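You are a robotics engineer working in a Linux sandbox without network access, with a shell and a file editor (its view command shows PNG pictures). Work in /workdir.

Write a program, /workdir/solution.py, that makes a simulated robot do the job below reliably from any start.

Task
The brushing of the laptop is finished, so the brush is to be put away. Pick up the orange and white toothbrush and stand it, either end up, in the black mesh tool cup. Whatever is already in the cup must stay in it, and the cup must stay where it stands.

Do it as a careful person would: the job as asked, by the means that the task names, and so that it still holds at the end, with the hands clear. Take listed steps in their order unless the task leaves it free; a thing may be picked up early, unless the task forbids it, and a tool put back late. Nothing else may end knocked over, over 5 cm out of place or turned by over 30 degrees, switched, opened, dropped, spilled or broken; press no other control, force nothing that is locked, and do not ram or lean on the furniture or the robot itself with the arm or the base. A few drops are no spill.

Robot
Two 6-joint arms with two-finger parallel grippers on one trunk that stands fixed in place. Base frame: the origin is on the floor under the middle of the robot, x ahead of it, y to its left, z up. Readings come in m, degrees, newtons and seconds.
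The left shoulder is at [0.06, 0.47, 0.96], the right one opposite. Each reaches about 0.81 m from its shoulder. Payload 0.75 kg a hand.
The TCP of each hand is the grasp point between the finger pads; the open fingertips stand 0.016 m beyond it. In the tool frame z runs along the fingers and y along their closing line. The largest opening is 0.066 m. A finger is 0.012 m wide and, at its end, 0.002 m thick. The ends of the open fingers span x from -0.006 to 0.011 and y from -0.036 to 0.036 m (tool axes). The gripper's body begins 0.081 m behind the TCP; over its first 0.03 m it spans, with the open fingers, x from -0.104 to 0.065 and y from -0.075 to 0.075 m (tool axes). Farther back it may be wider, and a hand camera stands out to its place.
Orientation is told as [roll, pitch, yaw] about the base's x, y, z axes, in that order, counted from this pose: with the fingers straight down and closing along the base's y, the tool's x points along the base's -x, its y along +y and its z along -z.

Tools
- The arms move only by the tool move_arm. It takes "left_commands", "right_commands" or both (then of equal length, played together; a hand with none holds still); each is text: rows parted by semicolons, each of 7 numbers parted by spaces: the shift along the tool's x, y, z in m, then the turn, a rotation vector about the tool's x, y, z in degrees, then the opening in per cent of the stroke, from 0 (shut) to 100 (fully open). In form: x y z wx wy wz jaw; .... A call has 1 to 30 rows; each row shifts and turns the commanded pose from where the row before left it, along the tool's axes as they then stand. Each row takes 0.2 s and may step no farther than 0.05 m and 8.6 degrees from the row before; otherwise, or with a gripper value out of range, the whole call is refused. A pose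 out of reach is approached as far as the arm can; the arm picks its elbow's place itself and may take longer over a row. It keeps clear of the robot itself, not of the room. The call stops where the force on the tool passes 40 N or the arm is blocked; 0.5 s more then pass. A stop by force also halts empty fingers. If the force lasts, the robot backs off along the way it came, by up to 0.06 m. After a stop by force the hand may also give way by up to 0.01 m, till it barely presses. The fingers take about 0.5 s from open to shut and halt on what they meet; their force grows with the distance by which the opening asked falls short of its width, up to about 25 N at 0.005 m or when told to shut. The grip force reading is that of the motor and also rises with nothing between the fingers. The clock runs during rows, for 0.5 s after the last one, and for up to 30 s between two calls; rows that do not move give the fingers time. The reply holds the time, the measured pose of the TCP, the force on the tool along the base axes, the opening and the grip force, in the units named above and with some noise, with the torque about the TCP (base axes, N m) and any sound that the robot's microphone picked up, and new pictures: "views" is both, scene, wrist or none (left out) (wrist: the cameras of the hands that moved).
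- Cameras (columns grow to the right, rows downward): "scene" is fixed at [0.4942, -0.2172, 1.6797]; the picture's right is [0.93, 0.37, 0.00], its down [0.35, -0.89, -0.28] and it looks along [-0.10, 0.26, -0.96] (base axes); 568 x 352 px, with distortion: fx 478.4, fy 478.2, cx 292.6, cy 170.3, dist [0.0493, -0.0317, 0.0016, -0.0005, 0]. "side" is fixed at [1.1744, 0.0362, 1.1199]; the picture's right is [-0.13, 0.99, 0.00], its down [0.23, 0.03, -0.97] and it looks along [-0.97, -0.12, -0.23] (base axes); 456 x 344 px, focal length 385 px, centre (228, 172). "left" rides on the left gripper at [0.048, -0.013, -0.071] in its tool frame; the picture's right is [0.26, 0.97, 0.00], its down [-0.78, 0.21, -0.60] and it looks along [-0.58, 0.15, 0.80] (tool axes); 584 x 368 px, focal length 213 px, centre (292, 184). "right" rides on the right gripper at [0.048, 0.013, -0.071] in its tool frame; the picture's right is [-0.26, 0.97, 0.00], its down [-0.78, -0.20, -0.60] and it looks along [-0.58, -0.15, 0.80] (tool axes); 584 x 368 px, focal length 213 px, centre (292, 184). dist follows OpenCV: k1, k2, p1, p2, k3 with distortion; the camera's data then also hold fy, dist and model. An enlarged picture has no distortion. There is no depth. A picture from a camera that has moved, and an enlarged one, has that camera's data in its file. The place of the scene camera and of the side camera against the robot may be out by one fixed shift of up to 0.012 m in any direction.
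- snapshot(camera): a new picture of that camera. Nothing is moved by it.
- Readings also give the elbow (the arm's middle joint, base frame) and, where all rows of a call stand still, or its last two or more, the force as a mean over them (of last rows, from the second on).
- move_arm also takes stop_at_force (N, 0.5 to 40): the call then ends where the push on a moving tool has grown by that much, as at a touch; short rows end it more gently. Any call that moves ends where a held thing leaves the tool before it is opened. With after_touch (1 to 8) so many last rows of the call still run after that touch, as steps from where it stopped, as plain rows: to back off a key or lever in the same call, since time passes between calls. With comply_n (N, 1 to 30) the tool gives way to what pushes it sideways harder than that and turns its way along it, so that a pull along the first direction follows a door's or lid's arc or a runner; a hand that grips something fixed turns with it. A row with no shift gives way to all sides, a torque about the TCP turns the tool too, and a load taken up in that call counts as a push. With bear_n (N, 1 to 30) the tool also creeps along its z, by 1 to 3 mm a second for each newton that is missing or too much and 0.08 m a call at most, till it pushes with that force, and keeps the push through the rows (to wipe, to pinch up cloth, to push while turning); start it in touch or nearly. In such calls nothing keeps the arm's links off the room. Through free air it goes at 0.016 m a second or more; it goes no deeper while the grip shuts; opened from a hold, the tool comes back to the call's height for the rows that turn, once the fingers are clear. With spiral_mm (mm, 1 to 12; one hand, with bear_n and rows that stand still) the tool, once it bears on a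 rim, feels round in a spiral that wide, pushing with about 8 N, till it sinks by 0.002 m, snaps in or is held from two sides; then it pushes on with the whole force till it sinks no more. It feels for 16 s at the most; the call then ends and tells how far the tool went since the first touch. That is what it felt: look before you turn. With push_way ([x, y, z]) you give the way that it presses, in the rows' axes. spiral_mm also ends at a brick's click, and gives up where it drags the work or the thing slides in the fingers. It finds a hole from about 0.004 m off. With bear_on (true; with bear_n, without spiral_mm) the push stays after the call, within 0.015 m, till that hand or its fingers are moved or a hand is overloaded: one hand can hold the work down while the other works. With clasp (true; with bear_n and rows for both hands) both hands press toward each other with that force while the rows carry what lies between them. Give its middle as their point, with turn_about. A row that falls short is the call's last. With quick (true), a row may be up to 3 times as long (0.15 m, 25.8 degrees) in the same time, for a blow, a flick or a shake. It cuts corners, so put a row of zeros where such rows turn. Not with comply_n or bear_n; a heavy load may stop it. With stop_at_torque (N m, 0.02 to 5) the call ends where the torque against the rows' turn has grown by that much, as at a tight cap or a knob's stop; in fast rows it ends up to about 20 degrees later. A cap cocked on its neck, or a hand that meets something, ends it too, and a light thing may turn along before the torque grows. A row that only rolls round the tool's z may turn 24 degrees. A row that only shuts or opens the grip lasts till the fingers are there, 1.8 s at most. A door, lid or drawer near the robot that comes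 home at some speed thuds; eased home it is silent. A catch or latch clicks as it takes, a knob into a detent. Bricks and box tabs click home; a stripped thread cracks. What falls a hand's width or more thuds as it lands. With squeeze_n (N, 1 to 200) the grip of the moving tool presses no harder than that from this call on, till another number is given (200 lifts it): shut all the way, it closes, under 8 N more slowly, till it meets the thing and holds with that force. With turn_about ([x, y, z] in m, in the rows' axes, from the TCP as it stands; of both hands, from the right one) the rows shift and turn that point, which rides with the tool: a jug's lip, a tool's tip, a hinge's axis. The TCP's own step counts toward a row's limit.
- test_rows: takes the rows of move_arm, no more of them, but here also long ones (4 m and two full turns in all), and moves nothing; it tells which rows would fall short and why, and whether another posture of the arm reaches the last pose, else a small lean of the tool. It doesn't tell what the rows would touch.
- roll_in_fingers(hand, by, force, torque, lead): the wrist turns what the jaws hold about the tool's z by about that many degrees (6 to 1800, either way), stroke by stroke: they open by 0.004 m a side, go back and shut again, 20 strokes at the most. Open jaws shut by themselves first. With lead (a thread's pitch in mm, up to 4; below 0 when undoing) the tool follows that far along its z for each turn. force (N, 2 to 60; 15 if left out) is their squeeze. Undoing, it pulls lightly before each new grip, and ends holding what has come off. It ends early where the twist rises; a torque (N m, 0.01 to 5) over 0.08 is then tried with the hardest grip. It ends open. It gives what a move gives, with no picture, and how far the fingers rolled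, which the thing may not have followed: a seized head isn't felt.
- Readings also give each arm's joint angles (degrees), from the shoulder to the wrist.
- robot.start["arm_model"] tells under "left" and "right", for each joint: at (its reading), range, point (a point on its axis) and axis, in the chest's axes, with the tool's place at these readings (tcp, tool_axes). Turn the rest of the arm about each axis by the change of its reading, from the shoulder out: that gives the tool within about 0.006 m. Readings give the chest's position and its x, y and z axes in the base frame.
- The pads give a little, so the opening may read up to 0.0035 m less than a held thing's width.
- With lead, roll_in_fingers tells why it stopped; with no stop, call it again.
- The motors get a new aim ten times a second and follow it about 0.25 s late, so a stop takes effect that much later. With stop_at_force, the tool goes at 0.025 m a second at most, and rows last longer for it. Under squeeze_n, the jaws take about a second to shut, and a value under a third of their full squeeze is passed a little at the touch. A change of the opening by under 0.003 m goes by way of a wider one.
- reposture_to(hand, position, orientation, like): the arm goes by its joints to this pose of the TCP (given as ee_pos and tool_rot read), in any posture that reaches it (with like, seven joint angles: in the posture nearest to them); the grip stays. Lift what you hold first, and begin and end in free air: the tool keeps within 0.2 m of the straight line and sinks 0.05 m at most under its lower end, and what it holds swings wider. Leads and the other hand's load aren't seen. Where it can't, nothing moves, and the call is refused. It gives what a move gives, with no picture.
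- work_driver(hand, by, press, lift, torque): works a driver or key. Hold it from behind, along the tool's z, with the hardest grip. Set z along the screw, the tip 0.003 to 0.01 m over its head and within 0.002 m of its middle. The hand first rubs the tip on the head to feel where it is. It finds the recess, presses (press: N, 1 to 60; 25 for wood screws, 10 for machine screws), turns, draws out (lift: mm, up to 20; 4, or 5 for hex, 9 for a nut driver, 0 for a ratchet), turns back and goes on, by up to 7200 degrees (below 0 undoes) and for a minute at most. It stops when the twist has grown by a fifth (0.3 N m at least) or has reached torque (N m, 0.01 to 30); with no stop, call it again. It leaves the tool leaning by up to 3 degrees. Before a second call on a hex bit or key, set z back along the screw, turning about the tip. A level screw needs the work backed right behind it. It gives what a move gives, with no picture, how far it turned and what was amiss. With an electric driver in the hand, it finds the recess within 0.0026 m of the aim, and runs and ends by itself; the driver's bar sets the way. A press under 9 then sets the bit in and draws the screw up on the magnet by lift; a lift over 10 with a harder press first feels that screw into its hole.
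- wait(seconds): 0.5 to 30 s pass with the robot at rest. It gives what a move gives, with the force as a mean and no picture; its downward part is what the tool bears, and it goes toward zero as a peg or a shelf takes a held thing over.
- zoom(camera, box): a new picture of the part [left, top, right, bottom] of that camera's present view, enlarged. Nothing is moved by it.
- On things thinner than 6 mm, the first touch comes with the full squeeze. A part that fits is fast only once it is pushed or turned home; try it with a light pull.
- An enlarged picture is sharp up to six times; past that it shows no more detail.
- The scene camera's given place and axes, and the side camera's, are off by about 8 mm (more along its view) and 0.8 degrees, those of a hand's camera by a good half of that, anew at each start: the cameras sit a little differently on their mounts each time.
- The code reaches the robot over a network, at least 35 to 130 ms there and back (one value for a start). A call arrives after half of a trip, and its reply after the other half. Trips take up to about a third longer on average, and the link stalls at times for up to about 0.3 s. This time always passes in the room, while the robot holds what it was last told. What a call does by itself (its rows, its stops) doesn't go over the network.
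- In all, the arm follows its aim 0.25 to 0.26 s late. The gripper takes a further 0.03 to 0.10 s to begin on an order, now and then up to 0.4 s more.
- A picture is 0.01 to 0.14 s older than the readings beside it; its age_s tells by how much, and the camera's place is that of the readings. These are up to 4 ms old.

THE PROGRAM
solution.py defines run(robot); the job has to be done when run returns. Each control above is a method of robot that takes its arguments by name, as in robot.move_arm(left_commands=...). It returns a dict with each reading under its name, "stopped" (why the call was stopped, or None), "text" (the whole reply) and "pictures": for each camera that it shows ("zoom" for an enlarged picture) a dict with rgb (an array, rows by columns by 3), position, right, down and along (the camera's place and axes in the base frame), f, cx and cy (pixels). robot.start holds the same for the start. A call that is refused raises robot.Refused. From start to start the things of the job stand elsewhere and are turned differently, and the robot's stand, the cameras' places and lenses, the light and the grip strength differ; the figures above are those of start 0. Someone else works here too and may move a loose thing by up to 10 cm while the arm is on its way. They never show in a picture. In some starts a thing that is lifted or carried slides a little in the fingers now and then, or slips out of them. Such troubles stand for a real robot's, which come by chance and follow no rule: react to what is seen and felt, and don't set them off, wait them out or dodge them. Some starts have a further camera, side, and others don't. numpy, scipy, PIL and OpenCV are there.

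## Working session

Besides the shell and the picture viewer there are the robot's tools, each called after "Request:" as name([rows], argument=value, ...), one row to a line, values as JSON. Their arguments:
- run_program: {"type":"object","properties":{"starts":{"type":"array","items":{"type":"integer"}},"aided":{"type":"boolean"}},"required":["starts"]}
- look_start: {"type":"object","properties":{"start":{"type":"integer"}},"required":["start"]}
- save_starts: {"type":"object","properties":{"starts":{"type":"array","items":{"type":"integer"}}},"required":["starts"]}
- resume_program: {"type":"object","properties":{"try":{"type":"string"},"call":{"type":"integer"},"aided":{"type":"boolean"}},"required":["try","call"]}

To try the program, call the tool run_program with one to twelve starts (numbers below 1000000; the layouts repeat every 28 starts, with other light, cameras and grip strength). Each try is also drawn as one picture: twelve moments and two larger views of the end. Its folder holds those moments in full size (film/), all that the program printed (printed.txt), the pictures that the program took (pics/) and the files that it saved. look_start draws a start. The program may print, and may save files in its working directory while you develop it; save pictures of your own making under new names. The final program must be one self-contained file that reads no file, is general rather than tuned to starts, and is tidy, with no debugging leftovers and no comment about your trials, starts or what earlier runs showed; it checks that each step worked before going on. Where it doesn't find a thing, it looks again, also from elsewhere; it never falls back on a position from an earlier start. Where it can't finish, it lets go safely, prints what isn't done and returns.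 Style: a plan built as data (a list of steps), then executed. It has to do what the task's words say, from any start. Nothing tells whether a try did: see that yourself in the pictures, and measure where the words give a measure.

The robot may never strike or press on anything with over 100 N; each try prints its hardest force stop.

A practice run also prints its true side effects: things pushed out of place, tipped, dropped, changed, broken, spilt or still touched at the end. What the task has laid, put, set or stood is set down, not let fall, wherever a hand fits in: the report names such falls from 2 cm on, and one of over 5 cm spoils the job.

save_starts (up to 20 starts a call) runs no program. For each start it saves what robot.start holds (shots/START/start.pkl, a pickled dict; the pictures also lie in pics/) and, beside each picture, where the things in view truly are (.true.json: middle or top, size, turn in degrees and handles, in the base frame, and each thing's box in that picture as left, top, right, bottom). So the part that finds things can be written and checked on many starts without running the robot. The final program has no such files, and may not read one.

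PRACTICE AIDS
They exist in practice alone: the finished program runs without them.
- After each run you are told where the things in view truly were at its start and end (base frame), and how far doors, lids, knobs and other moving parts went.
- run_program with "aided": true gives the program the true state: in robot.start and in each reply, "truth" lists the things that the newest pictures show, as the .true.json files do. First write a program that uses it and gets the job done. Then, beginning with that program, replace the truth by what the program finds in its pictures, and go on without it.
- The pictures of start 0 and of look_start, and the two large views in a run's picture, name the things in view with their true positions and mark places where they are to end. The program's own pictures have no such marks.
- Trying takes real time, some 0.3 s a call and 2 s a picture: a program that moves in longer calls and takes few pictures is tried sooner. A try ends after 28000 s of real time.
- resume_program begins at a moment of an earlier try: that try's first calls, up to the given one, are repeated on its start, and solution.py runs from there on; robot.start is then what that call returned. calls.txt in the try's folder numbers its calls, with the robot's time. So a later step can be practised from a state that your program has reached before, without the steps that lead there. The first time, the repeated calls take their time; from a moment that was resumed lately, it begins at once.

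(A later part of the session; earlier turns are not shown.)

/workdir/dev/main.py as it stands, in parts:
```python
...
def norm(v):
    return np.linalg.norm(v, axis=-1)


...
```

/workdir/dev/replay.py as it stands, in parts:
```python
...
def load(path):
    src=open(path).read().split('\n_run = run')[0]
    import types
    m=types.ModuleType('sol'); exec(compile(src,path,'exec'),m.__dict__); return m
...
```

View /tmp/a.png

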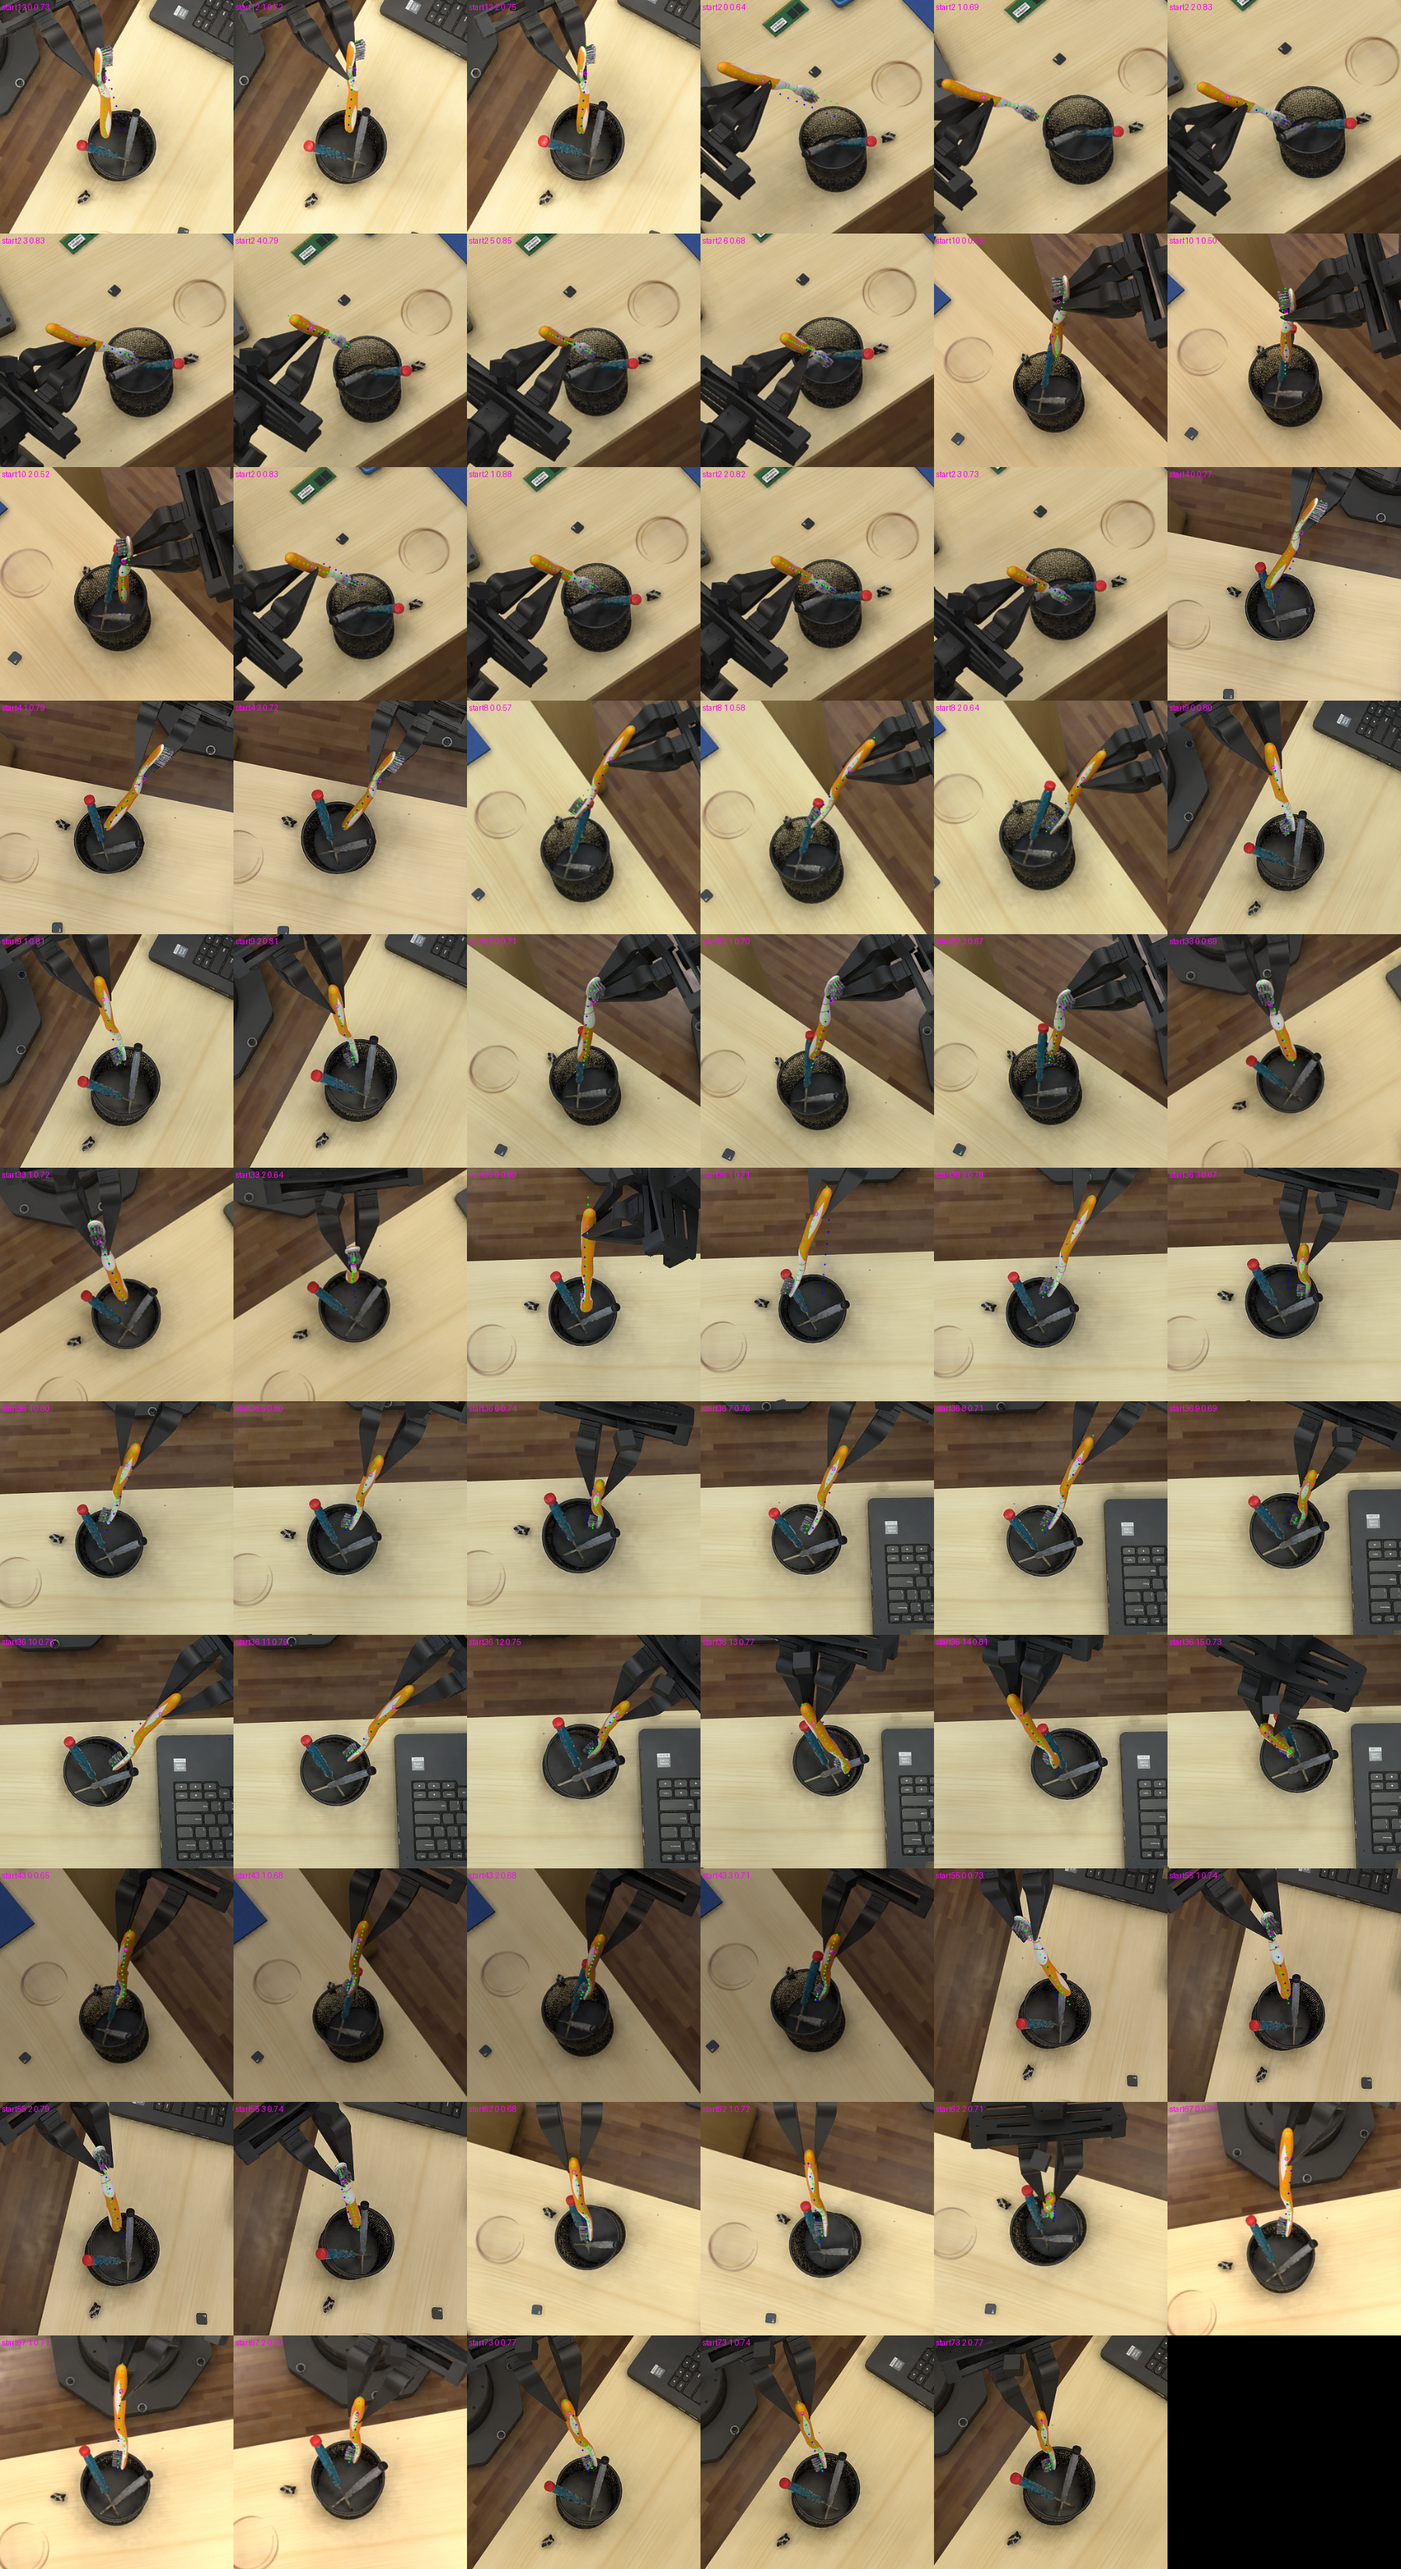

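```bash
cd /workdir && cat > dev/moved.py <<'E'
"""list jumps of true places between calls"""
import sys,pickle,numpy as np
for run in sys.argv[1:]:
    try: s,L=pickle.load(open(run+'/log.pkl','rb'))
    except Exception as e: print(run,'no log'); continue
    last={t['name']:np.array(t.get('centre',t.get('top',[0,0,0]))) for t in s.get('truth',[])}
    out=[]; 
    for i,(n,k,r) in enumerate(L):
        if not isinstance(r,dict): continue
        if 'left_grip_width' in r: held=min(r['left_grip_width'],r['right_grip_width'])<0.02
        for t in r.get('truth',[]):
            c=np.array(t.get('centre',t.get('top',[0,0,0])))
            if t['name'] in last and np.linalg.norm(c-last[t['name']])>0.012 and not (t['name']=='orange toothbrush' and (held or c[2]>0.8)):
                out.append((i+1,t['name'],((c-last[t['name']])*1000).round().tolist()))
            last[t['name']]=c
    print(run,out)
E
python3 dev/moved.py runs/*
```

```text
runs/003_start0 no log
runs/004_start0 no log
runs/005_start0 no log
runs/005_start1 no log
runs/006_start10 no log
runs/006_start11 no log
runs/006_start12 no log
runs/006_start13 no log
runs/006_start2 no log
runs/006_start3 no log
runs/006_start4 no log
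runs/006_start5 no log
runs/006_start6 no log
runs/006_start7 no log
runs/006_start8 no log
runs/006_start9 no log
runs/007_start12 [(2, 'wad of old tape', [19.0, 269.0, 0.0]), (3, 'wad of old tape', [-19.0, -269.0, 0.0]), (3, 'wad of old tape', [19.0, 269.0, 0.0]), (4, 'wad of old tape', [-19.0, -269.0, 0.0]), (4, 'wad of old tape', [19.0, 269.0, 0.0]), (5, 'wad of old tape', [-19.0, -269.0, 0.0]), (5, 'wad of old tape', [19.0, 269.0, 0.0]), (7, 'row of bristles', [-22.0, -8.0, 0.0]), (8, 'row of bristles', [-22.0, -8.0, 0.0]), (9, 'row of bristles', [14.0, 5.0, 0.0]), (9, 'row of bristles', [-17.0, -6.0, 0.0]), (10, 'row of bristles', [14.0, 5.0, 0.0]), (10, 'row of bristles', [14.0, 5.0, 0.0]), (10, 'row of bristles', [-17.0, -6.0, 0.0]), (11, 'row of bristles', [22.0, 8.0, 0.0]), (12, 'row of bristles', [22.0, 8.0, 0.0]), (13, 'row of bristles', [22.0, 8.0, 0.0]), (14, 'row of bristles', [22.0, 8.0, 0.0]), (15, 'row of bristles', [22.0, 8.0, 0.0]), (16, 'row of bristles', [22.0, 8.0, 0.0]), (17, 'row of bristles', [22.0, 8.0, 0.0]), (18, 'row of bristles', [22.0, 8.0, 0.0]), (19, 'row of bristles', [22.0, 8.0, 0.0]), (20, 'row of bristles', [22.0, 8.0, 0.0]), (21, 'row of bristles', [22.0, 8.0, 0.0]), (22, 'row of bristles', [22.0, 8.0, 0.0]), (23, 'row of bristles', [22.0, 8.0, 0.0]), (24, 'row of bristles', [23.0, 9.0, 0.0]), (25, 'row of bristles', [18.0, 4.0, 34.0]), (26, 'row of bristles', [24.0, -52.0, 296.0]), (27, 'row of bristles', [3.0, -8.0, -32.0]), (28, 'row of bristles', [4.0, -7.0, -23.0]), (29, 'row of bristles', [16.0, 16.0, -27.0]), (30, 'row of bristles', [7.0, -1.0, -72.0]), (31, 'row of bristles', [4.0, -7.0, -23.0]), (32, 'row of bristles', [3.0, -9.0, -69.0]), (33, 'row of bristles', [4.0, -7.0, -22.0]), (34, 'row of bristles', [11.0, -45.0, -88.0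]), (35, 'row of bristles', [8.0, 0.0, -17.0]), (36, 'row of bristles', [5.0, -2.0, -21.0]), (37, 'row of bristles', [5.0, -2.0, -24.0]), (38, 'row of bristles', [5.0, -2.0, -23.0]), (39, 'row of bristles', [4.0, 5.0, -34.0]), (40, 'row of bristles', [-31.0, -62.0, -29.0]), (41, 'row of bristles', [-12.0, -7.0, 20.0]), (42, 'row of bristles', [-12.0, -7.0, 20.0])]
runs/007_start2 [(1, 'wad of old tape', [19.0, 269.0, 0.0]), (1, 'wad of old tape', [-19.0, -269.0, 0.0]), (2, 'wad of old tape', [19.0, 269.0, 0.0]), (2, 'wad of old tape', [-19.0, -269.0, 0.0]), (3, 'wad of old tape', [19.0, 269.0, 0.0]), (3, 'wad of old tape', [-19.0, -269.0, 0.0]), (4, 'wad of old tape', [19.0, 269.0, 0.0]), (4, 'wad of old tape', [-19.0, -269.0, 0.0]), (5, 'wad of old tape', [19.0, 269.0, 0.0]), (5, 'wad of old tape', [-19.0, -269.0, 0.0]), (10, 'row of bristles', [-16.0, 6.0, 0.0]), (11, 'row of bristles', [-16.0, 6.0, 0.0]), (12, 'row of bristles', [-19.0, 8.0, 0.0]), (13, 'row of bristles', [-19.0, 8.0, 0.0]), (14, 'row of bristles', [-19.0, 8.0, 0.0]), (15, 'row of bristles', [-19.0, 8.0, 0.0]), (16, 'row of bristles', [-19.0, 8.0, 0.0]), (17, 'row of bristles', [-19.0, 8.0, 0.0]), (18, 'row of bristles', [-19.0, 8.0, 0.0]), (19, 'row of bristles', [-19.0, 8.0, 0.0]), (20, 'row of bristles', [-19.0, 8.0, 0.0]), (21, 'row of bristles', [-19.0, 8.0, 0.0]), (22, 'row of bristles', [-19.0, 8.0, 0.0]), (23, 'row of bristles', [-19.0, 8.0, 0.0]), (24, 'row of bristles', [-19.0, 8.0, 0.0]), (25, 'row of bristles', [-19.0, 8.0, 0.0]), (26, 'row of bristles', [-19.0, 8.0, 0.0]), (27, 'row of bristles', [-19.0, 8.0, 0.0]), (28, 'row of bristles', [-19.0, 8.0, 0.0]), (29, 'row of bristles', [-19.0, 8.0, 0.0]), (30, 'row of bristles', [-19.0, 8.0, 0.0]), (31, 'row of bristles', [-18.0, 11.0, 0.0]),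 (32, 'row of bristles', [-28.0, 14.0, 24.0]), (33, 'row of bristles', [-53.0, -47.0, 287.0]), (34, 'row of bristles', [12.0, 4.0, -57.0]), (35, 'row of bristles', [2.0, 10.0, 18.0]), (36, 'row of bristles', [26.0, 37.0, 15.0]), (37, 'row of bristles', [4.0, 13.0, -69.0]), (38, 'row of bristles', [3.0, 11.0, 22.0]), (39, 'row of bristles', [-27.0, -6.0, 5.0]), (40, 'row of bristles', [4.0, 10.0, 22.0]), (41, 'row of bristles', [-21.0, -3.0, 65.0]), (41, 'wad of old tape', [19.0, 269.0, 0.0]), (42, 'row of bristles', [4.0, 11.0, 21.0]), (43, 'row of bristles', [3.0, 12.0, 54.0]), (44, 'row of bristles', [-50.0, 72.0, 78.0]), (45, 'row of bristles', [2.0, 11.0, 21.0]), (46, 'row of bristles', [3.0, 11.0, 21.0]), (47, 'row of bristles', [70.0, -46.0, -18.0]), (48, 'row of bristles', [0.0, 8.0, 23.0]), (49, 'row of bristles', [-16.0, -5.0, 11.0]), (51, 'row of bristles', [-2.0, 8.0, 23.0]), (52, 'row of bristles', [-2.0, 6.0, -35.0]), (53, 'row of bristles', [-2.0, 7.0, 23.0]), (54, 'row of bristles', [-13.0, -3.0, -17.0]), (55, 'row of bristles', [-4.0, 5.0, 18.0]), (56, 'row of bristles', [-4.0, 4.0, 18.0]), (57, 'row of bristles', [-2.0, 4.0, 20.0]), (58, 'row of bristles', [-1.0, 2.0, 21.0]), (59, 'row of bristles', [-2.0, 3.0, 20.0]), (60, 'row of bristles', [-2.0, 3.0, 22.0]), (61, 'row of bristles', [-1.0, 4.0, 19.0]), (62, 'row of bristles', [-2.0, 3.0, 22.0]), (63, 'row of bristles', [-2.0, 3.0, 23.0]), (64, 'row of bristles', [-3.0, 4.0, 23.0]), (65, 'row of bristles', [33.0, -17.0, -12.0]), (66, 'row of bristles', [-9.0, 10.0, 20.0]), (67, 'wad of old tape', [-19.0, -269.0, 0.0]), (67, 'wad of old tape', [19.0, 269.0, 0.0]), (67, 'row of bristles', [-9.0, 10.0, 20.0]), (68, 'wad of old tape', [-19.0, -269.0, 0.0]), (68, 'wad of old tape', [19.0, 269.0, 0.0]), (69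, 'wad of old tape', [-19.0, -269.0, 0.0]), (69, 'wad of old tape', [19.0, 269.0, 0.0])]
runs/008_start10 [(2, 'wad of old tape', [-19.0, -269.0, 0.0]), (2, 'wad of old tape', [19.0, 269.0, 0.0]), (3, 'wad of old tape', [-19.0, -269.0, 0.0]), (3, 'wad of old tape', [19.0, 269.0, 0.0]), (4, 'wad of old tape', [-19.0, -269.0, 0.0]), (4, 'wad of old tape', [19.0, 269.0, 0.0]), (5, 'wad of old tape', [-19.0, -269.0, 0.0]), (5, 'wad of old tape', [19.0, 269.0, 0.0]), (9, 'wad of old tape', [-19.0, -269.0, 0.0]), (9, 'wad of old tape', [19.0, 269.0, 0.0]), (10, 'wad of old tape', [-19.0, -269.0, 0.0]), (10, 'wad of old tape', [19.0, 269.0, 0.0]), (11, 'wad of old tape', [-19.0, -269.0, 0.0]), (11, 'wad of old tape', [19.0, 269.0, 0.0]), (12, 'wad of old tape', [-19.0, -269.0, 0.0]), (12, 'wad of old tape', [19.0, 269.0, 0.0]), (33, 'row of bristles', [-2.0, 8.0, 31.0]), (34, 'row of bristles', [55.0, -134.0, 362.0]), (34, 'wad of old tape', [-19.0, -269.0, 0.0]), (35, 'row of bristles', [-10.0, -30.0, -45.0]), (35, 'wad of old tape', [19.0, 269.0, 0.0]), (36, 'row of bristles', [1.0, -1.0, -21.0]), (38, 'row of bristles', [12.0, -6.0, -71.0]), (39, 'row of bristles', [1.0, -2.0, -21.0]), (40, 'row of bristles', [2.0, 5.0, -77.0]), (41, 'row of bristles', [2.0, -1.0, -21.0]), (42, 'row of bristles', [-4.0, -7.0, -77.0]), (43, 'row of bristles', [3.0, -1.0, -24.0]), (44, 'row of bristles', [4.0, 1.0, -25.0]), (45, 'row of bristles', [3.0, 0.0, -23.0]), (46, 'row of bristles', [3.0, 0.0, -24.0]), (47, 'row of bristles', [3.0, 0.0, -28.0]), (48, 'row of bristles', [3.0, -1.0, -21.0]), (49, 'row of bristles', [3.0, -1.0, -25.0]), (50, 'row of bristles', [4.0, 0.0, -21.0]), (51, 'row of bristles', [4.0, -1.0, -21.0]), (52, 'row of bristles', [4.0, 0.0, -21.0]), (53, 'row of bristles',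 [-11.0, 13.0, -25.0]), (55, 'row of bristles', [-5.0, 2.0, 20.0]), (56, 'row of bristles', [-4.0, 2.0, 14.0]), (56, 'wad of old tape', [-19.0, -269.0, 0.0]), (57, 'row of bristles', [-5.0, 2.0, 20.0])]
runs/008_start2 [(1, 'wad of old tape', [19.0, 269.0, 0.0]), (1, 'wad of old tape', [-19.0, -269.0, 0.0]), (2, 'wad of old tape', [19.0, 269.0, 0.0]), (2, 'wad of old tape', [-19.0, -269.0, 0.0]), (3, 'wad of old tape', [19.0, 269.0, 0.0]), (3, 'wad of old tape', [-19.0, -269.0, 0.0]), (4, 'wad of old tape', [19.0, 269.0, 0.0]), (4, 'wad of old tape', [-19.0, -269.0, 0.0]), (5, 'wad of old tape', [19.0, 269.0, 0.0]), (5, 'wad of old tape', [-19.0, -269.0, 0.0]), (12, 'row of bristles', [-19.0, 8.0, 0.0]), (13, 'row of bristles', [-19.0, 8.0, 0.0]), (14, 'row of bristles', [-19.0, 8.0, 0.0]), (15, 'row of bristles', [-19.0, 8.0, 0.0]), (16, 'row of bristles', [-19.0, 8.0, 0.0]), (17, 'row of bristles', [-19.0, 8.0, 0.0]), (18, 'row of bristles', [-19.0, 8.0, 0.0]), (19, 'row of bristles', [-19.0, 8.0, 0.0]), (20, 'row of bristles', [-19.0, 8.0, 0.0]), (21, 'row of bristles', [-19.0, 8.0, 0.0]), (22, 'row of bristles', [-19.0, 8.0, 0.0]), (23, 'row of bristles', [-19.0, 8.0, 0.0]), (24, 'row of bristles', [-19.0, 8.0, 0.0]), (25, 'row of bristles', [-19.0, 8.0, 0.0]), (26, 'row of bristles', [-19.0, 8.0, 0.0]), (27, 'row of bristles', [-19.0, 8.0, 0.0]), (28, 'row of bristles', [-19.0, 8.0, 0.0]), (29, 'row of bristles', [-19.0, 8.0, 0.0]), (30, 'row of bristles', [-19.0, 8.0, 0.0]), (31, 'row of bristles', [-18.0, 11.0, 1.0]), (32, 'row of bristles', [-27.0, 15.0, 26.0]), (33, 'row of bristles', [-66.0, -58.0, 210.0]), (33, 'wad of old tape', [19.0, 269.0, 0.0]), (35, 'row of bristles', [0.0, 8.0, 19.0]), (36, 'row of bristles', [1.0, 7.0, 19.0]), (37, 'row of bristles', [2.0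, 4.0, -32.0]), (38, 'row of bristles', [0.0, 8.0, 22.0]), (39, 'row of bristles', [-8.0, 4.0, 11.0]), (40, 'row of bristles', [0.0, 8.0, 22.0]), (41, 'row of bristles', [-6.0, 10.0, -22.0]), (42, 'row of bristles', [0.0, 8.0, 23.0]), (43, 'row of bristles', [15.0, -1.0, -28.0]), (44, 'row of bristles', [-7.0, 2.0, 20.0]), (45, 'row of bristles', [-5.0, 1.0, 20.0]), (46, 'row of bristles', [-4.0, 1.0, 21.0]), (47, 'row of bristles', [-6.0, 1.0, 21.0]), (48, 'row of bristles', [-4.0, 2.0, 22.0]), (49, 'row of bristles', [-4.0, 1.0, 23.0]), (50, 'row of bristles', [-5.0, 2.0, 21.0]), (51, 'row of bristles', [-5.0, 2.0, 21.0]), (52, 'row of bristles', [-6.0, 3.0, 18.0]), (53, 'row of bristles', [-5.0, 2.0, 22.0]), (54, 'row of bristles', [-6.0, 2.0, 20.0]), (55, 'row of bristles', [-4.0, 1.0, 24.0]), (56, 'row of bristles', [-5.0, 2.0, 24.0]), (57, 'row of bristles', [-5.0, 2.0, 24.0]), (58, 'row of bristles', [6.0, -4.0, 22.0]), (59, 'teal precision screwdriver', [-2.0, 15.0, -3.0]), (59, 'row of bristles', [-3.0, -2.0, 23.0]), (60, 'wad of old tape', [-19.0, -269.0, 0.0]), (60, 'wad of old tape', [19.0, 269.0, 0.0]), (60, 'row of bristles', [-9.0, 11.0, 19.0]), (61, 'wad of old tape', [-19.0, -269.0, 0.0]), (61, 'wad of old tape', [19.0, 269.0, 0.0])]
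runs/008_start4 [(2, 'wad of old tape', [-19.0, -269.0, 0.0]), (3, 'wad of old tape', [19.0, 269.0, 0.0]), (3, 'wad of old tape', [-19.0, -269.0, 0.0]), (4, 'wad of old tape', [19.0, 269.0, 0.0]), (4, 'wad of old tape', [-19.0, -269.0, 0.0]), (5, 'wad of old tape', [19.0, 269.0, 0.0]), (5, 'wad of old tape', [-19.0, -269.0, 0.0]), (7, 'row of bristles', [-24.0, 2.0, 0.0]), (8, 'row of bristles', [-24.0, 2.0, 0.0]), (9, 'row of bristles', [-15.0, 2.0, 0.0]), (9, 'row of bristles', [-12.0, 1.0, 0.0]), (9, 'row of bristles', [15.0, -1.0, 0.0]), (9, 'row of bristles', [-18.0, 1.0, 0.0]), (9, 'row of bristles', [21.0, -2.0, 0.0]), (10, 'row of bristles', [-15.0, 2.0, 0.0]), (10, 'row of bristles', [-12.0, 1.0, 0.0]), (10, 'row of bristles', [15.0, -1.0, 0.0]), (10, 'row of bristles', [-18.0, 1.0, 0.0]), (10, 'row of bristles', [21.0, -2.0, 0.0]), (12, 'row of bristles', [24.0, -2.0, 0.0]), (13, 'row of bristles', [24.0, -2.0, 0.0]), (14, 'row of bristles', [24.0, -2.0, 0.0]), (15, 'row of bristles', [24.0, -2.0, 0.0]), (16, 'row of bristles', [24.0, -2.0, 0.0]), (17, 'row of bristles', [24.0, -2.0, 0.0]), (18, 'row of bristles', [24.0, -2.0, 0.0]), (19, 'row of bristles', [24.0, -2.0, 0.0]), (20, 'row of bristles', [24.0, -2.0, 0.0]), (21, 'row of bristles', [24.0, -2.0, 0.0]), (22, 'row of bristles', [24.0, -2.0, 0.0]), (23, 'row of bristles', [24.0, -2.0, 0.0]), (24, 'row of bristles', [24.0, -2.0, 0.0]), (25, 'row of bristles', [24.0, -2.0, 0.0]), (26, 'row of bristles', [24.0, -2.0, 0.0]), (27, 'row of bristles', [24.0, -2.0, 0.0]), (28, 'row of bristles', [24.0, -2.0, 0.0]), (29, 'row of bristles', [24.0, -2.0, 0.0]), (30, 'row of bristles', [23.0, -8.0, 0.0]), (31, 'row of bristles', [17.0, 8.0, 26.0]), (32, 'row of bristles', [-30.0, -137.0, 278.0]), (32, 'wad of old tape',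 [19.0, 269.0, 0.0]), (33, 'row of bristles', [10.0, -8.0, -20.0]), (34, 'row of bristles', [14.0, 6.0, -19.0]), (35, 'row of bristles', [14.0, -3.0, -35.0]), (36, 'row of bristles', [11.0, -8.0, -20.0]), (37, 'row of bristles', [12.0, -9.0, -94.0]), (38, 'row of bristles', [9.0, -7.0, -21.0]), (39, 'row of bristles', [54.0, -41.0, -70.0]), (40, 'row of bristles', [7.0, -5.0, -24.0]), (41, 'row of bristles', [5.0, -1.0, -25.0]), (42, 'row of bristles', [5.0, -1.0, -24.0]), (43, 'row of bristles', [5.0, -1.0, -26.0]), (44, 'row of bristles', [5.0, -1.0, -29.0]), (45, 'row of bristles', [5.0, -2.0, -24.0]), (46, 'row of bristles', [5.0, -2.0, -23.0]), (47, 'row of bristles', [5.0, -2.0, -23.0]), (48, 'row of bristles', [5.0, -1.0, -24.0]), (49, 'row of bristles', [5.0, -1.0, -23.0]), (50, 'row of bristles', [4.0, -1.0, -24.0]), (51, 'row of bristles', [-13.0, 6.0, -28.0]), (52, 'row of bristles', [-20.0, -12.0, -6.0]), (52, 'teal precision screwdriver', [-12.0, -1.0, -1.0]), (53, 'row of bristles', [-9.0, 1.0, 22.0]), (54, 'row of bristles', [-9.0, 1.0, 22.0]), (55, 'row of bristles', [-9.0, 1.0, 22.0])]
runs/008_start5 [(1, 'wad of old tape', [19.0, 269.0, 0.0]), (1, 'wad of old tape', [-19.0, -269.0, 0.0]), (2, 'wad of old tape', [19.0, 269.0, 0.0]), (3, 'wad of old tape', [-19.0, -269.0, 0.0]), (3, 'wad of old tape', [19.0, 269.0, 0.0]), (4, 'wad of old tape', [-19.0, -269.0, 0.0]), (4, 'wad of old tape', [19.0, 269.0, 0.0]), (5, 'wad of old tape', [-19.0, -269.0, 0.0]), (5, 'wad of old tape', [19.0, 269.0, 0.0]), (9, 'wad of old tape', [-19.0, -269.0, 0.0]), (9, 'wad of old tape', [19.0, 269.0, 0.0]), (10, 'wad of old tape', [-19.0, -269.0, 0.0]), (10, 'wad of old tape', [19.0, 269.0, 0.0]), (11, 'wad of old tape', [-19.0, -269.0, 0.0]), (11, 'wad of old tape', [19.0,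 269.0, 0.0]), (12, 'wad of old tape', [-19.0, -269.0, 0.0]), (12, 'wad of old tape', [19.0, 269.0, 0.0]), (16, 'wad of old tape', [-19.0, -269.0, 0.0]), (16, 'wad of old tape', [19.0, 269.0, 0.0]), (17, 'wad of old tape', [-19.0, -269.0, 0.0]), (17, 'wad of old tape', [19.0, 269.0, 0.0]), (18, 'wad of old tape', [-19.0, -269.0, 0.0]), (18, 'wad of old tape', [19.0, 269.0, 0.0]), (19, 'wad of old tape', [-19.0, -269.0, 0.0]), (19, 'wad of old tape', [19.0, 269.0, 0.0]), (23, 'wad of old tape', [-19.0, -269.0, 0.0]), (23, 'wad of old tape', [19.0, 269.0, 0.0]), (24, 'wad of old tape', [-19.0, -269.0, 0.0]), (24, 'wad of old tape', [19.0, 269.0, 0.0]), (25, 'wad of old tape', [-19.0, -269.0, 0.0]), (25, 'wad of old tape', [19.0, 269.0, 0.0]), (26, 'wad of old tape', [-19.0, -269.0, 0.0]), (26, 'wad of old tape', [19.0, 269.0, 0.0]), (30, 'wad of old tape', [-19.0, -269.0, 0.0]), (30, 'wad of old tape', [19.0, 269.0, 0.0]), (31, 'wad of old tape', [-19.0, -269.0, 0.0]), (31, 'wad of old tape', [19.0, 269.0, 0.0]), (32, 'wad of old tape', [-19.0, -269.0, 0.0]), (32, 'wad of old tape', [19.0, 269.0, 0.0]), (33, 'wad of old tape', [-19.0, -269.0, 0.0]), (33, 'wad of old tape', [19.0, 269.0, 0.0]), (37, 'wad of old tape', [-19.0, -269.0, 0.0]), (37, 'wad of old tape', [19.0, 269.0, 0.0]), (38, 'wad of old tape', [-19.0, -269.0, 0.0]), (38, 'wad of old tape', [19.0, 269.0, 0.0]), (39, 'wad of old tape', [-19.0, -269.0, 0.0]), (39, 'wad of old tape', [19.0, 269.0, 0.0]), (40, 'wad of old tape', [-19.0, -269.0, 0.0]), (40, 'wad of old tape', [19.0, 269.0, 0.0]), (44, 'wad of old tape', [-19.0, -269.0, 0.0]), (44, 'wad of old tape', [19.0, 269.0, 0.0]), (45, 'wad of old tape', [-19.0, -269.0, 0.0]), (45, 'wad of old tape', [19.0, 269.0, 0.0]), (46, 'wad of old tape', [-19.0, -269.0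, 0.0]), (46, 'wad of old tape', [19.0, 269.0, 0.0]), (47, 'wad of old tape', [-19.0, -269.0, 0.0]), (47, 'wad of old tape', [19.0, 269.0, 0.0]), (51, 'wad of old tape', [-19.0, -269.0, 0.0]), (51, 'wad of old tape', [19.0, 269.0, 0.0]), (52, 'wad of old tape', [-19.0, -269.0, 0.0]), (52, 'wad of old tape', [19.0, 269.0, 0.0]), (53, 'wad of old tape', [-19.0, -269.0, 0.0]), (53, 'wad of old tape', [19.0, 269.0, 0.0]), (54, 'wad of old tape', [-19.0, -269.0, 0.0]), (54, 'wad of old tape', [19.0, 269.0, 0.0]), (58, 'wad of old tape', [-19.0, -269.0, 0.0]), (58, 'wad of old tape', [19.0, 269.0, 0.0])]
< truncated lines 23-26 >
...9.0, -269.0, 0.0])]
runs/009_start36 [(2, 'wad of old tape', [-19.0, -269.0, 0.0]), (6, 'wad of old tape', [19.0, 269.0, 0.0]), (7, 'row of bristles', [-12.0, -1.0, 0.0]), (8, 'row of bristles', [-12.0, -1.0, 0.0]), (9, 'row of bristles', [-12.0, -1.0, 0.0]), (10, 'row of bristles', [-21.0, -3.0, 0.0]), (11, 'row of bristles', [-21.0, -3.0, 0.0]), (12, 'row of bristles', [-21.0, -3.0, 0.0]), (13, 'row of bristles', [-21.0, -3.0, 0.0]), (14, 'row of bristles', [-24.0, -3.0, 0.0]), (15, 'row of bristles', [-24.0, -3.0, 0.0]), (16, 'row of bristles', [-24.0, -3.0, 0.0]), (17, 'row of bristles', [-24.0, -3.0, 0.0]), (18, 'row of bristles', [-24.0, -3.0, 0.0]), (19, 'row of bristles', [-24.0, -3.0, 0.0]), (20, 'row of bristles', [-24.0, -3.0, 0.0]), (21, 'row of bristles', [-24.0, -3.0, 0.0]), (22, 'row of bristles', [-24.0, -3.0, 0.0]), (23, 'row of bristles', [-24.0, -3.0, 0.0]), (24, 'row of bristles', [-24.0, -3.0, 0.0]), (25, 'row of bristles', [-24.0, -3.0, 0.0]), (26, 'row of bristles', [-24.0, -3.0, 0.0]), (27, 'row of bristles', [-24.0, -3.0, 0.0]), (28, 'row of bristles', [-24.0, -3.0, 0.0]), (29, 'row of bristles', [-23.0, -6.0, 0.0]), (30, 'row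 of bristles', [-22.0, 7.0, 148.0]), (31, 'row of bristles', [-24.0, -4.0, 0.0]), (32, 'row of bristles', [-112.0, -141.0, 26.0]), (33, 'row of bristles', [-11.0, 2.0, 21.0]), (34, 'row of bristles', [-4.0, -73.0, 66.0]), (35, 'row of bristles', [-12.0, 47.0, -45.0]), (37, 'row of bristles', [-15.0, 38.0, -7.0]), (38, 'row of bristles', [-10.0, 9.0, -1.0]), (39, 'row of bristles', [-10.0, 7.0, 17.0]), (40, 'row of bristles', [11.0, 18.0, -52.0]), (41, 'row of bristles', [-4.0, 1.0, 20.0]), (42, 'row of bristles', [0.0, 8.0, 94.0]), (43, 'row of bristles', [2.0, 115.0, -8.0]), (46, 'row of bristles', [-31.0, -143.0, 46.0]), (47, 'row of bristles', [-7.0, 5.0, 20.0]), (48, 'row of bristles', [7.0, 12.0, 21.0]), (49, 'row of bristles', [-9.0, 7.0, -19.0]), (50, 'row of bristles', [-6.0, 5.0, 19.0]), (51, 'row of bristles', [-1.0, 11.0, -43.0]), (52, 'row of bristles', [-4.0, 2.0, 21.0]), (53, 'row of bristles', [7.0, -11.0, -40.0]), (59, 'row of bristles', [0.0, 3.0, 116.0]), (60, 'mesh tool cup', [0.0, 107.0, 1.0]), (60, 'row of bristles', [-4.0, 134.0, -13.0]), (60, 'teal precision screwdriver', [6.0, 108.0, -1.0]), (60, 'grey precision screwdriver', [5.0, 111.0, 2.0]), (63, 'row of bristles', [-16.0, -28.0, 49.0]), (64, 'row of bristles', [-9.0, 4.0, 19.0]), (65, 'row of bristles', [-16.0, 11.0, 18.0]), (66, 'row of bristles', [-8.0, 6.0, 10.0]), (67, 'row of bristles', [-9.0, 5.0, 19.0]), (68, 'row of bristles', [0.0, 19.0, -54.0]), (69, 'row of bristles', [-3.0, -2.0, 18.0]), (70, 'row of bristles', [-5.0, 0.0, 21.0]), (71, 'row of bristles', [2.0, -9.0, -15.0]), (72, 'row of bristles', [-3.0, -1.0, 14.0]), (73, 'row of bristles', [-4.0, 0.0, 15.0]), (74, 'row of bristles', [-5.0, 0.0, 15.0]), (75, 'row of bristles', [-4.0, 0.0, 15.0]), (76, 'row of bristles', [-4.0, 0.0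, 15.0]), (77, 'row of bristles', [2.0, 2.0, 108.0]), (78, 'row of bristles', [-3.0, 139.0, 21.0]), (79, 'row of bristles', [-5.0, 1.0, 14.0]), (80, 'row of bristles', [-5.0, 1.0, 14.0]), (81, 'row of bristles', [43.0, -104.0, 109.0]), (82, 'row of bristles', [-86.0, -9.0, -68.0]), (83, 'row of bristles', [-8.0, 7.0, 21.0]), (84, 'row of bristles', [-10.0, 4.0, 6.0]), (86, 'row of bristles', [-5.0, 4.0, 14.0]), (87, 'teal precision screwdriver', [-9.0, 10.0, 1.0]), (87, 'row of bristles', [-5.0, 7.0, -41.0]), (88, 'row of bristles', [-4.0, 3.0, 21.0]), (89, 'row of bristles', [-3.0, 3.0, 85.0]), (90, 'row of bristles', [-2.0, 121.0, 23.0]), (91, 'row of bristles', [-3.0, 2.0, 15.0]), (92, 'row of bristles', [-3.0, 2.0, 15.0]), (93, 'row of bristles', [47.0, -169.0, 96.0]), (94, 'row of bristles', [-40.0, 57.0, -66.0]), (95, 'row of bristles', [-7.0, -6.0, 19.0]), (96, 'row of bristles', [-15.0, -34.0, 32.0]), (97, 'row of bristles', [-3.0, -7.0, -16.0]), (99, 'row of bristles', [-1.0, 10.0, -35.0]), (101, 'row of bristles', [-4.0, 11.0, -65.0]), (105, 'row of bristles', [-3.0, 15.0, -1.0]), (108, 'wad of old tape', [-19.0, -269.0, 0.0])]
runs/009_start43 [(2, 'wad of old tape', [-19.0, -269.0, 0.0]), (2, 'wad of old tape', [19.0, 269.0, 0.0]), (3, 'wad of old tape', [-19.0, -269.0, 0.0]), (3, 'wad of old tape', [19.0, 269.0, 0.0]), (4, 'wad of old tape', [-19.0, -269.0, 0.0]), (4, 'wad of old tape', [19.0, 269.0, 0.0]), (5, 'wad of old tape', [-19.0, -269.0, 0.0]), (5, 'wad of old tape', [19.0, 269.0, 0.0]), (30, 'row of bristles', [-4.0, -2.0, 130.0]), (32, 'row of bristles', [-135.0, -130.0, 62.0]), (34, 'row of bristles', [-7.0, -10.0, 15.0]), (36, 'row of bristles', [-3.0, 1.0, 14.0]), (37, 'row of bristles', [-4.0, 8.0, -13.0]), (38, 'row of bristles', [-3.0, 2.0, 15.0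]), (39, 'row of bristles', [-2.0, 3.0, -22.0]), (41, 'row of bristles', [-3.0, 1.0, 15.0]), (42, 'row of bristles', [10.0, 0.0, -26.0]), (46, 'row of bristles', [-2.0, 1.0, 12.0]), (47, 'row of bristles', [-3.0, 1.0, 12.0]), (48, 'row of bristles', [-4.0, 1.0, 12.0]), (49, 'row of bristles', [-3.0, 2.0, 12.0]), (52, 'row of bristles', [-3.0, 2.0, 13.0]), (54, 'row of bristles', [-3.0, 1.0, 12.0]), (55, 'row of bristles', [-3.0, 2.0, 14.0]), (56, 'row of bristles', [-3.0, 2.0, 14.0]), (57, 'row of bristles', [-4.0, 1.0, 14.0]), (58, 'row of bristles', [16.0, 4.0, 14.0]), (59, 'row of bristles', [-4.0, 1.0, 13.0]), (60, 'row of bristles', [-8.0, 0.0, 13.0]), (61, 'wad of old tape', [-19.0, -269.0, 0.0]), (61, 'row of bristles', [-8.0, 0.0, 13.0]), (62, 'wad of old tape', [19.0, 269.0, 0.0]), (62, 'row of bristles', [-8.0, 0.0, 13.0]), (63, 'wad of old tape', [-19.0, -269.0, 0.0]), (63, 'wad of old tape', [19.0, 269.0, 0.0])]
runs/009_start55 [(29, 'row of bristles', [5.0, 7.0, 161.0]), (31, 'row of bristles', [4.0, -141.0, 151.0]), (32, 'row of bristles', [10.0, -3.0, -22.0]), (33, 'row of bristles', [20.0, 18.0, 17.0]), (34, 'row of bristles', [8.0, -40.0, -33.0]), (35, 'row of bristles', [7.0, -5.0, -22.0]), (36, 'row of bristles', [3.0, 0.0, -21.0]), (37, 'row of bristles', [9.0, -3.0, -50.0]), (38, 'row of bristles', [6.0, -5.0, -22.0]), (39, 'row of bristles', [19.0, -20.0, -44.0]), (40, 'row of bristles', [5.0, -3.0, -24.0]), (41, 'row of bristles', [14.0, -20.0, -118.0]), (42, 'row of bristles', [5.0, -3.0, -24.0]), (43, 'row of bristles', [5.0, -2.0, -28.0]), (44, 'row of bristles', [5.0, -3.0, -24.0]), (45, 'row of bristles', [6.0, -2.0, -23.0]), (46, 'row of bristles', [6.0, -3.0, -23.0]), (47, 'row of bristles', [4.0, -1.0, -24.0]), (48, 'row of bristles', [-5.0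, 3.0, -27.0]), (49, 'row of bristles', [-3.0, 2.0, 12.0]), (49, 'row of bristles', [4.0, -2.0, -14.0]), (49, 'row of bristles', [-5.0, 2.0, 17.0]), (49, 'row of bristles', [6.0, -2.0, -20.0]), (50, 'row of bristles', [-6.0, 7.0, 22.0]), (51, 'row of bristles', [-7.0, 4.0, 22.0]), (52, 'row of bristles', [-7.0, 4.0, 22.0]), (53, 'row of bristles', [-7.0, 4.0, 22.0])]
runs/009_start62 [(1, 'wad of old tape', [19.0, 269.0, 0.0]), (1, 'wad of old tape', [-19.0, -269.0, 0.0]), (2, 'wad of old tape', [19.0, 269.0, 0.0]), (3, 'wad of old tape', [-19.0, -269.0, 0.0]), (3, 'wad of old tape', [19.0, 269.0, 0.0]), (4, 'wad of old tape', [-19.0, -269.0, 0.0]), (4, 'wad of old tape', [19.0, 269.0, 0.0]), (5, 'wad of old tape', [-19.0, -269.0, 0.0]), (5, 'wad of old tape', [19.0, 269.0, 0.0]), (7, 'row of bristles', [-15.0, -10.0, 0.0]), (8, 'row of bristles', [-15.0, -10.0, 0.0]), (9, 'row of bristles', [-15.0, -10.0, 0.0]), (10, 'row of bristles', [-18.0, -11.0, 0.0]), (11, 'row of bristles', [-18.0, -11.0, 0.0]), (12, 'row of bristles', [-21.0, -13.0, 0.0]), (13, 'row of bristles', [-21.0, -13.0, 0.0]), (14, 'row of bristles', [-21.0, -13.0, 0.0]), (15, 'row of bristles', [-21.0, -13.0, 0.0]), (16, 'row of bristles', [-21.0, -13.0, 0.0]), (17, 'row of bristles', [-21.0, -13.0, 0.0]), (18, 'row of bristles', [-21.0, -13.0, 0.0]), (19, 'row of bristles', [-21.0, -13.0, 0.0]), (20, 'row of bristles', [-21.0, -13.0, 0.0]), (21, 'row of bristles', [-21.0, -13.0, 0.0]), (22, 'row of bristles', [-21.0, -13.0, 0.0]), (23, 'row of bristles', [-21.0, -13.0, 0.0]), (24, 'row of bristles', [-21.0, -13.0, 0.0]), (25, 'row of bristles', [-21.0, -13.0, 0.0]), (26, 'row of bristles', [-21.0, -13.0, 0.0]), (27, 'row of bristles', [-21.0, -13.0, 0.0]), (28, 'row of bristles', [-21.0, -13.0, 0.0]),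 (29, 'row of bristles', [-21.0, -13.0, 0.0]), (30, 'row of bristles', [-21.0, -13.0, 0.0]), (31, 'row of bristles', [-22.0, -13.0, 1.0]), (32, 'row of bristles', [-21.0, -24.0, 139.0]), (33, 'row of bristles', [-21.0, -12.0, 1.0]), (34, 'row of bristles', [-87.0, -140.0, 47.0]), (36, 'row of bristles', [-17.0, -13.0, 16.0]), (37, 'row of bristles', [-8.0, 4.0, -13.0]), (38, 'row of bristles', [-7.0, -1.0, 13.0]), (39, 'row of bristles', [-8.0, -6.0, -62.0]), (40, 'row of bristles', [3.0, 2.0, 14.0]), (41, 'row of bristles', [-2.0, 3.0, 15.0]), (42, 'row of bristles', [14.0, -2.0, -35.0]), (56, 'row of bristles', [20.0, -1.0, 1.0]), (59, 'wad of old tape', [-19.0, -269.0, 0.0]), (59, 'wad of old tape', [19.0, 269.0, 0.0]), (60, 'wad of old tape', [-19.0, -269.0, 0.0]), (60, 'wad of old tape', [19.0, 269.0, 0.0]), (61, 'wad of old tape', [-19.0, -269.0, 0.0]), (61, 'wad of old tape', [19.0, 269.0, 0.0])]
runs/009_start67 [(1, 'wad of old tape', [-19.0, -269.0, 0.0]), (2, 'wad of old tape', [19.0, 269.0, 0.0]), (2, 'wad of old tape', [-19.0, -269.0, 0.0]), (3, 'wad of old tape', [19.0, 269.0, 0.0]), (4, 'wad of old tape', [-19.0, -269.0, 0.0]), (4, 'wad of old tape', [19.0, 269.0, 0.0]), (5, 'wad of old tape', [-19.0, -269.0, 0.0]), (5, 'wad of old tape', [19.0, 269.0, 0.0]), (10, 'row of bristles', [-14.0, 4.0, 0.0]), (11, 'row of bristles', [-14.0, 4.0, 0.0]), (12, 'row of bristles', [-20.0, 6.0, 0.0]), (13, 'row of bristles', [-20.0, 6.0, 0.0]), (14, 'row of bristles', [-23.0, 7.0, 0.0]), (15, 'row of bristles', [-23.0, 7.0, 0.0]), (16, 'row of bristles', [-23.0, 7.0, 0.0]), (17, 'row of bristles', [-23.0, 7.0, 0.0]), (18, 'row of bristles', [-23.0, 7.0, 0.0]), (19, 'row of bristles', [-23.0, 7.0, 0.0]), (20, 'row of bristles', [-23.0, 7.0, 0.0]), (21, 'row of bristles',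 [-23.0, 7.0, 0.0]), (22, 'row of bristles', [-23.0, 7.0, 0.0]), (23, 'row of bristles', [-23.0, 7.0, 0.0]), (24, 'row of bristles', [-23.0, 7.0, 0.0]), (25, 'row of bristles', [-25.0, 1.0, 1.0]), (26, 'row of bristles', [-24.0, 12.0, 143.0]), (27, 'row of bristles', [-23.0, 7.0, 1.0]), (28, 'row of bristles', [-106.0, -46.0, 126.0]), (28, 'wad of old tape', [-19.0, -269.0, 0.0]), (28, 'wad of old tape', [19.0, 269.0, 0.0]), (29, 'row of bristles', [-4.0, -13.0, -45.0]), (30, 'row of bristles', [-8.0, 2.0, 22.0]), (31, 'row of bristles', [-13.0, 6.0, 3.0]), (33, 'row of bristles', [-7.0, 2.0, 20.0]), (34, 'row of bristles', [-10.0, 2.0, -37.0]), (35, 'row of bristles', [-2.0, 2.0, 21.0]), (36, 'row of bristles', [14.0, -1.0, -45.0]), (38, 'row of bristles', [0.0, -1.0, 16.0]), (40, 'row of bristles', [-1.0, 0.0, 14.0]), (41, 'row of bristles', [-2.0, 1.0, 12.0]), (44, 'row of bristles', [-1.0, 1.0, 15.0]), (45, 'row of bristles', [-1.0, 1.0, 14.0]), (46, 'row of bristles', [-1.0, 1.0, 14.0]), (47, 'row of bristles', [-2.0, 1.0, 14.0]), (48, 'row of bristles', [-2.0, 1.0, 15.0]), (49, 'row of bristles', [-2.0, 2.0, 15.0]), (50, 'row of bristles', [16.0, -4.0, 14.0]), (51, 'row of bristles', [-7.0, 4.0, 13.0]), (52, 'row of bristles', [-7.0, 4.0, 13.0]), (54, 'wad of old tape', [-19.0, -269.0, 0.0]), (54, 'wad of old tape', [19.0, 269.0, 0.0]), (55, 'wad of old tape', [-19.0, -269.0, 0.0]), (55, 'wad of old tape', [19.0, 269.0, 0.0])]
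runs/009_start73 [(7, 'row of bristles', [-20.0, -6.0, 0.0]), (8, 'row of bristles', [-20.0, -6.0, 0.0]), (9, 'row of bristles', [-20.0, -6.0, 0.0]), (10, 'row of bristles', [-20.0, -6.0, 0.0]), (11, 'row of bristles', [-20.0, -6.0, 0.0]), (12, 'row of bristles', [-23.0, -7.0, 0.0]), (13, 'row of bristles', [-23.0, -7.0, 0.0]), (14, 'row of bristles', [-23.0, -7.0, 0.0]), (15, 'row of bristles', [-23.0, -7.0, 0.0]), (16, 'row of bristles', [-23.0, -7.0, 0.0]), (17, 'row of bristles', [-23.0, -7.0, 0.0]), (18, 'row of bristles', [-23.0, -7.0, 0.0]), (19, 'row of bristles', [-23.0, -7.0, 0.0]), (20, 'row of bristles', [-23.0, -7.0, 0.0]), (21, 'row of bristles', [-23.0, -7.0, 0.0]), (22, 'row of bristles', [-23.0, -7.0, 0.0]), (23, 'row of bristles', [-23.0, -7.0, 0.0]), (24, 'row of bristles', [-23.0, -7.0, 0.0]), (25, 'row of bristles', [-23.0, -7.0, 0.0]), (26, 'row of bristles', [-23.0, -7.0, 0.0]), (27, 'row of bristles', [-25.0, -9.0, 143.0]), (28, 'row of bristles', [-23.0, -7.0, 1.0]), (29, 'row of bristles', [-126.0, -124.0, 55.0]), (30, 'row of bristles', [-5.0, 0.0, 24.0]), (32, 'row of bristles', [-3.0, 2.0, -12.0]), (33, 'row of bristles', [-3.0, 1.0, 14.0]), (34, 'row of bristles', [-5.0, 2.0, -44.0]), (35, 'row of bristles', [-2.0, 0.0, 15.0]), (36, 'row of bristles', [15.0, -6.0, -42.0]), (37, 'row of bristles', [-2.0, 1.0, 12.0]), (38, 'row of bristles', [-1.0, 2.0, 13.0]), (40, 'row of bristles', [-1.0, 1.0, 13.0]), (41, 'row of bristles', [-1.0, 0.0, 12.0]), (42, 'row of bristles', [-3.0, 0.0, 12.0]), (43, 'row of bristles', [-2.0, 0.0, 13.0]), (44, 'row of bristles', [-1.0, 0.0, 14.0]), (45, 'row of bristles', [-2.0, 0.0, 15.0]), (46, 'row of bristles', [17.0, -4.0, 12.0]), (47, 'row of bristles', [-8.0, 3.0, 13.0]), (48, 'row of bristles', [-8.0, 3.0,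 13.0])]
```

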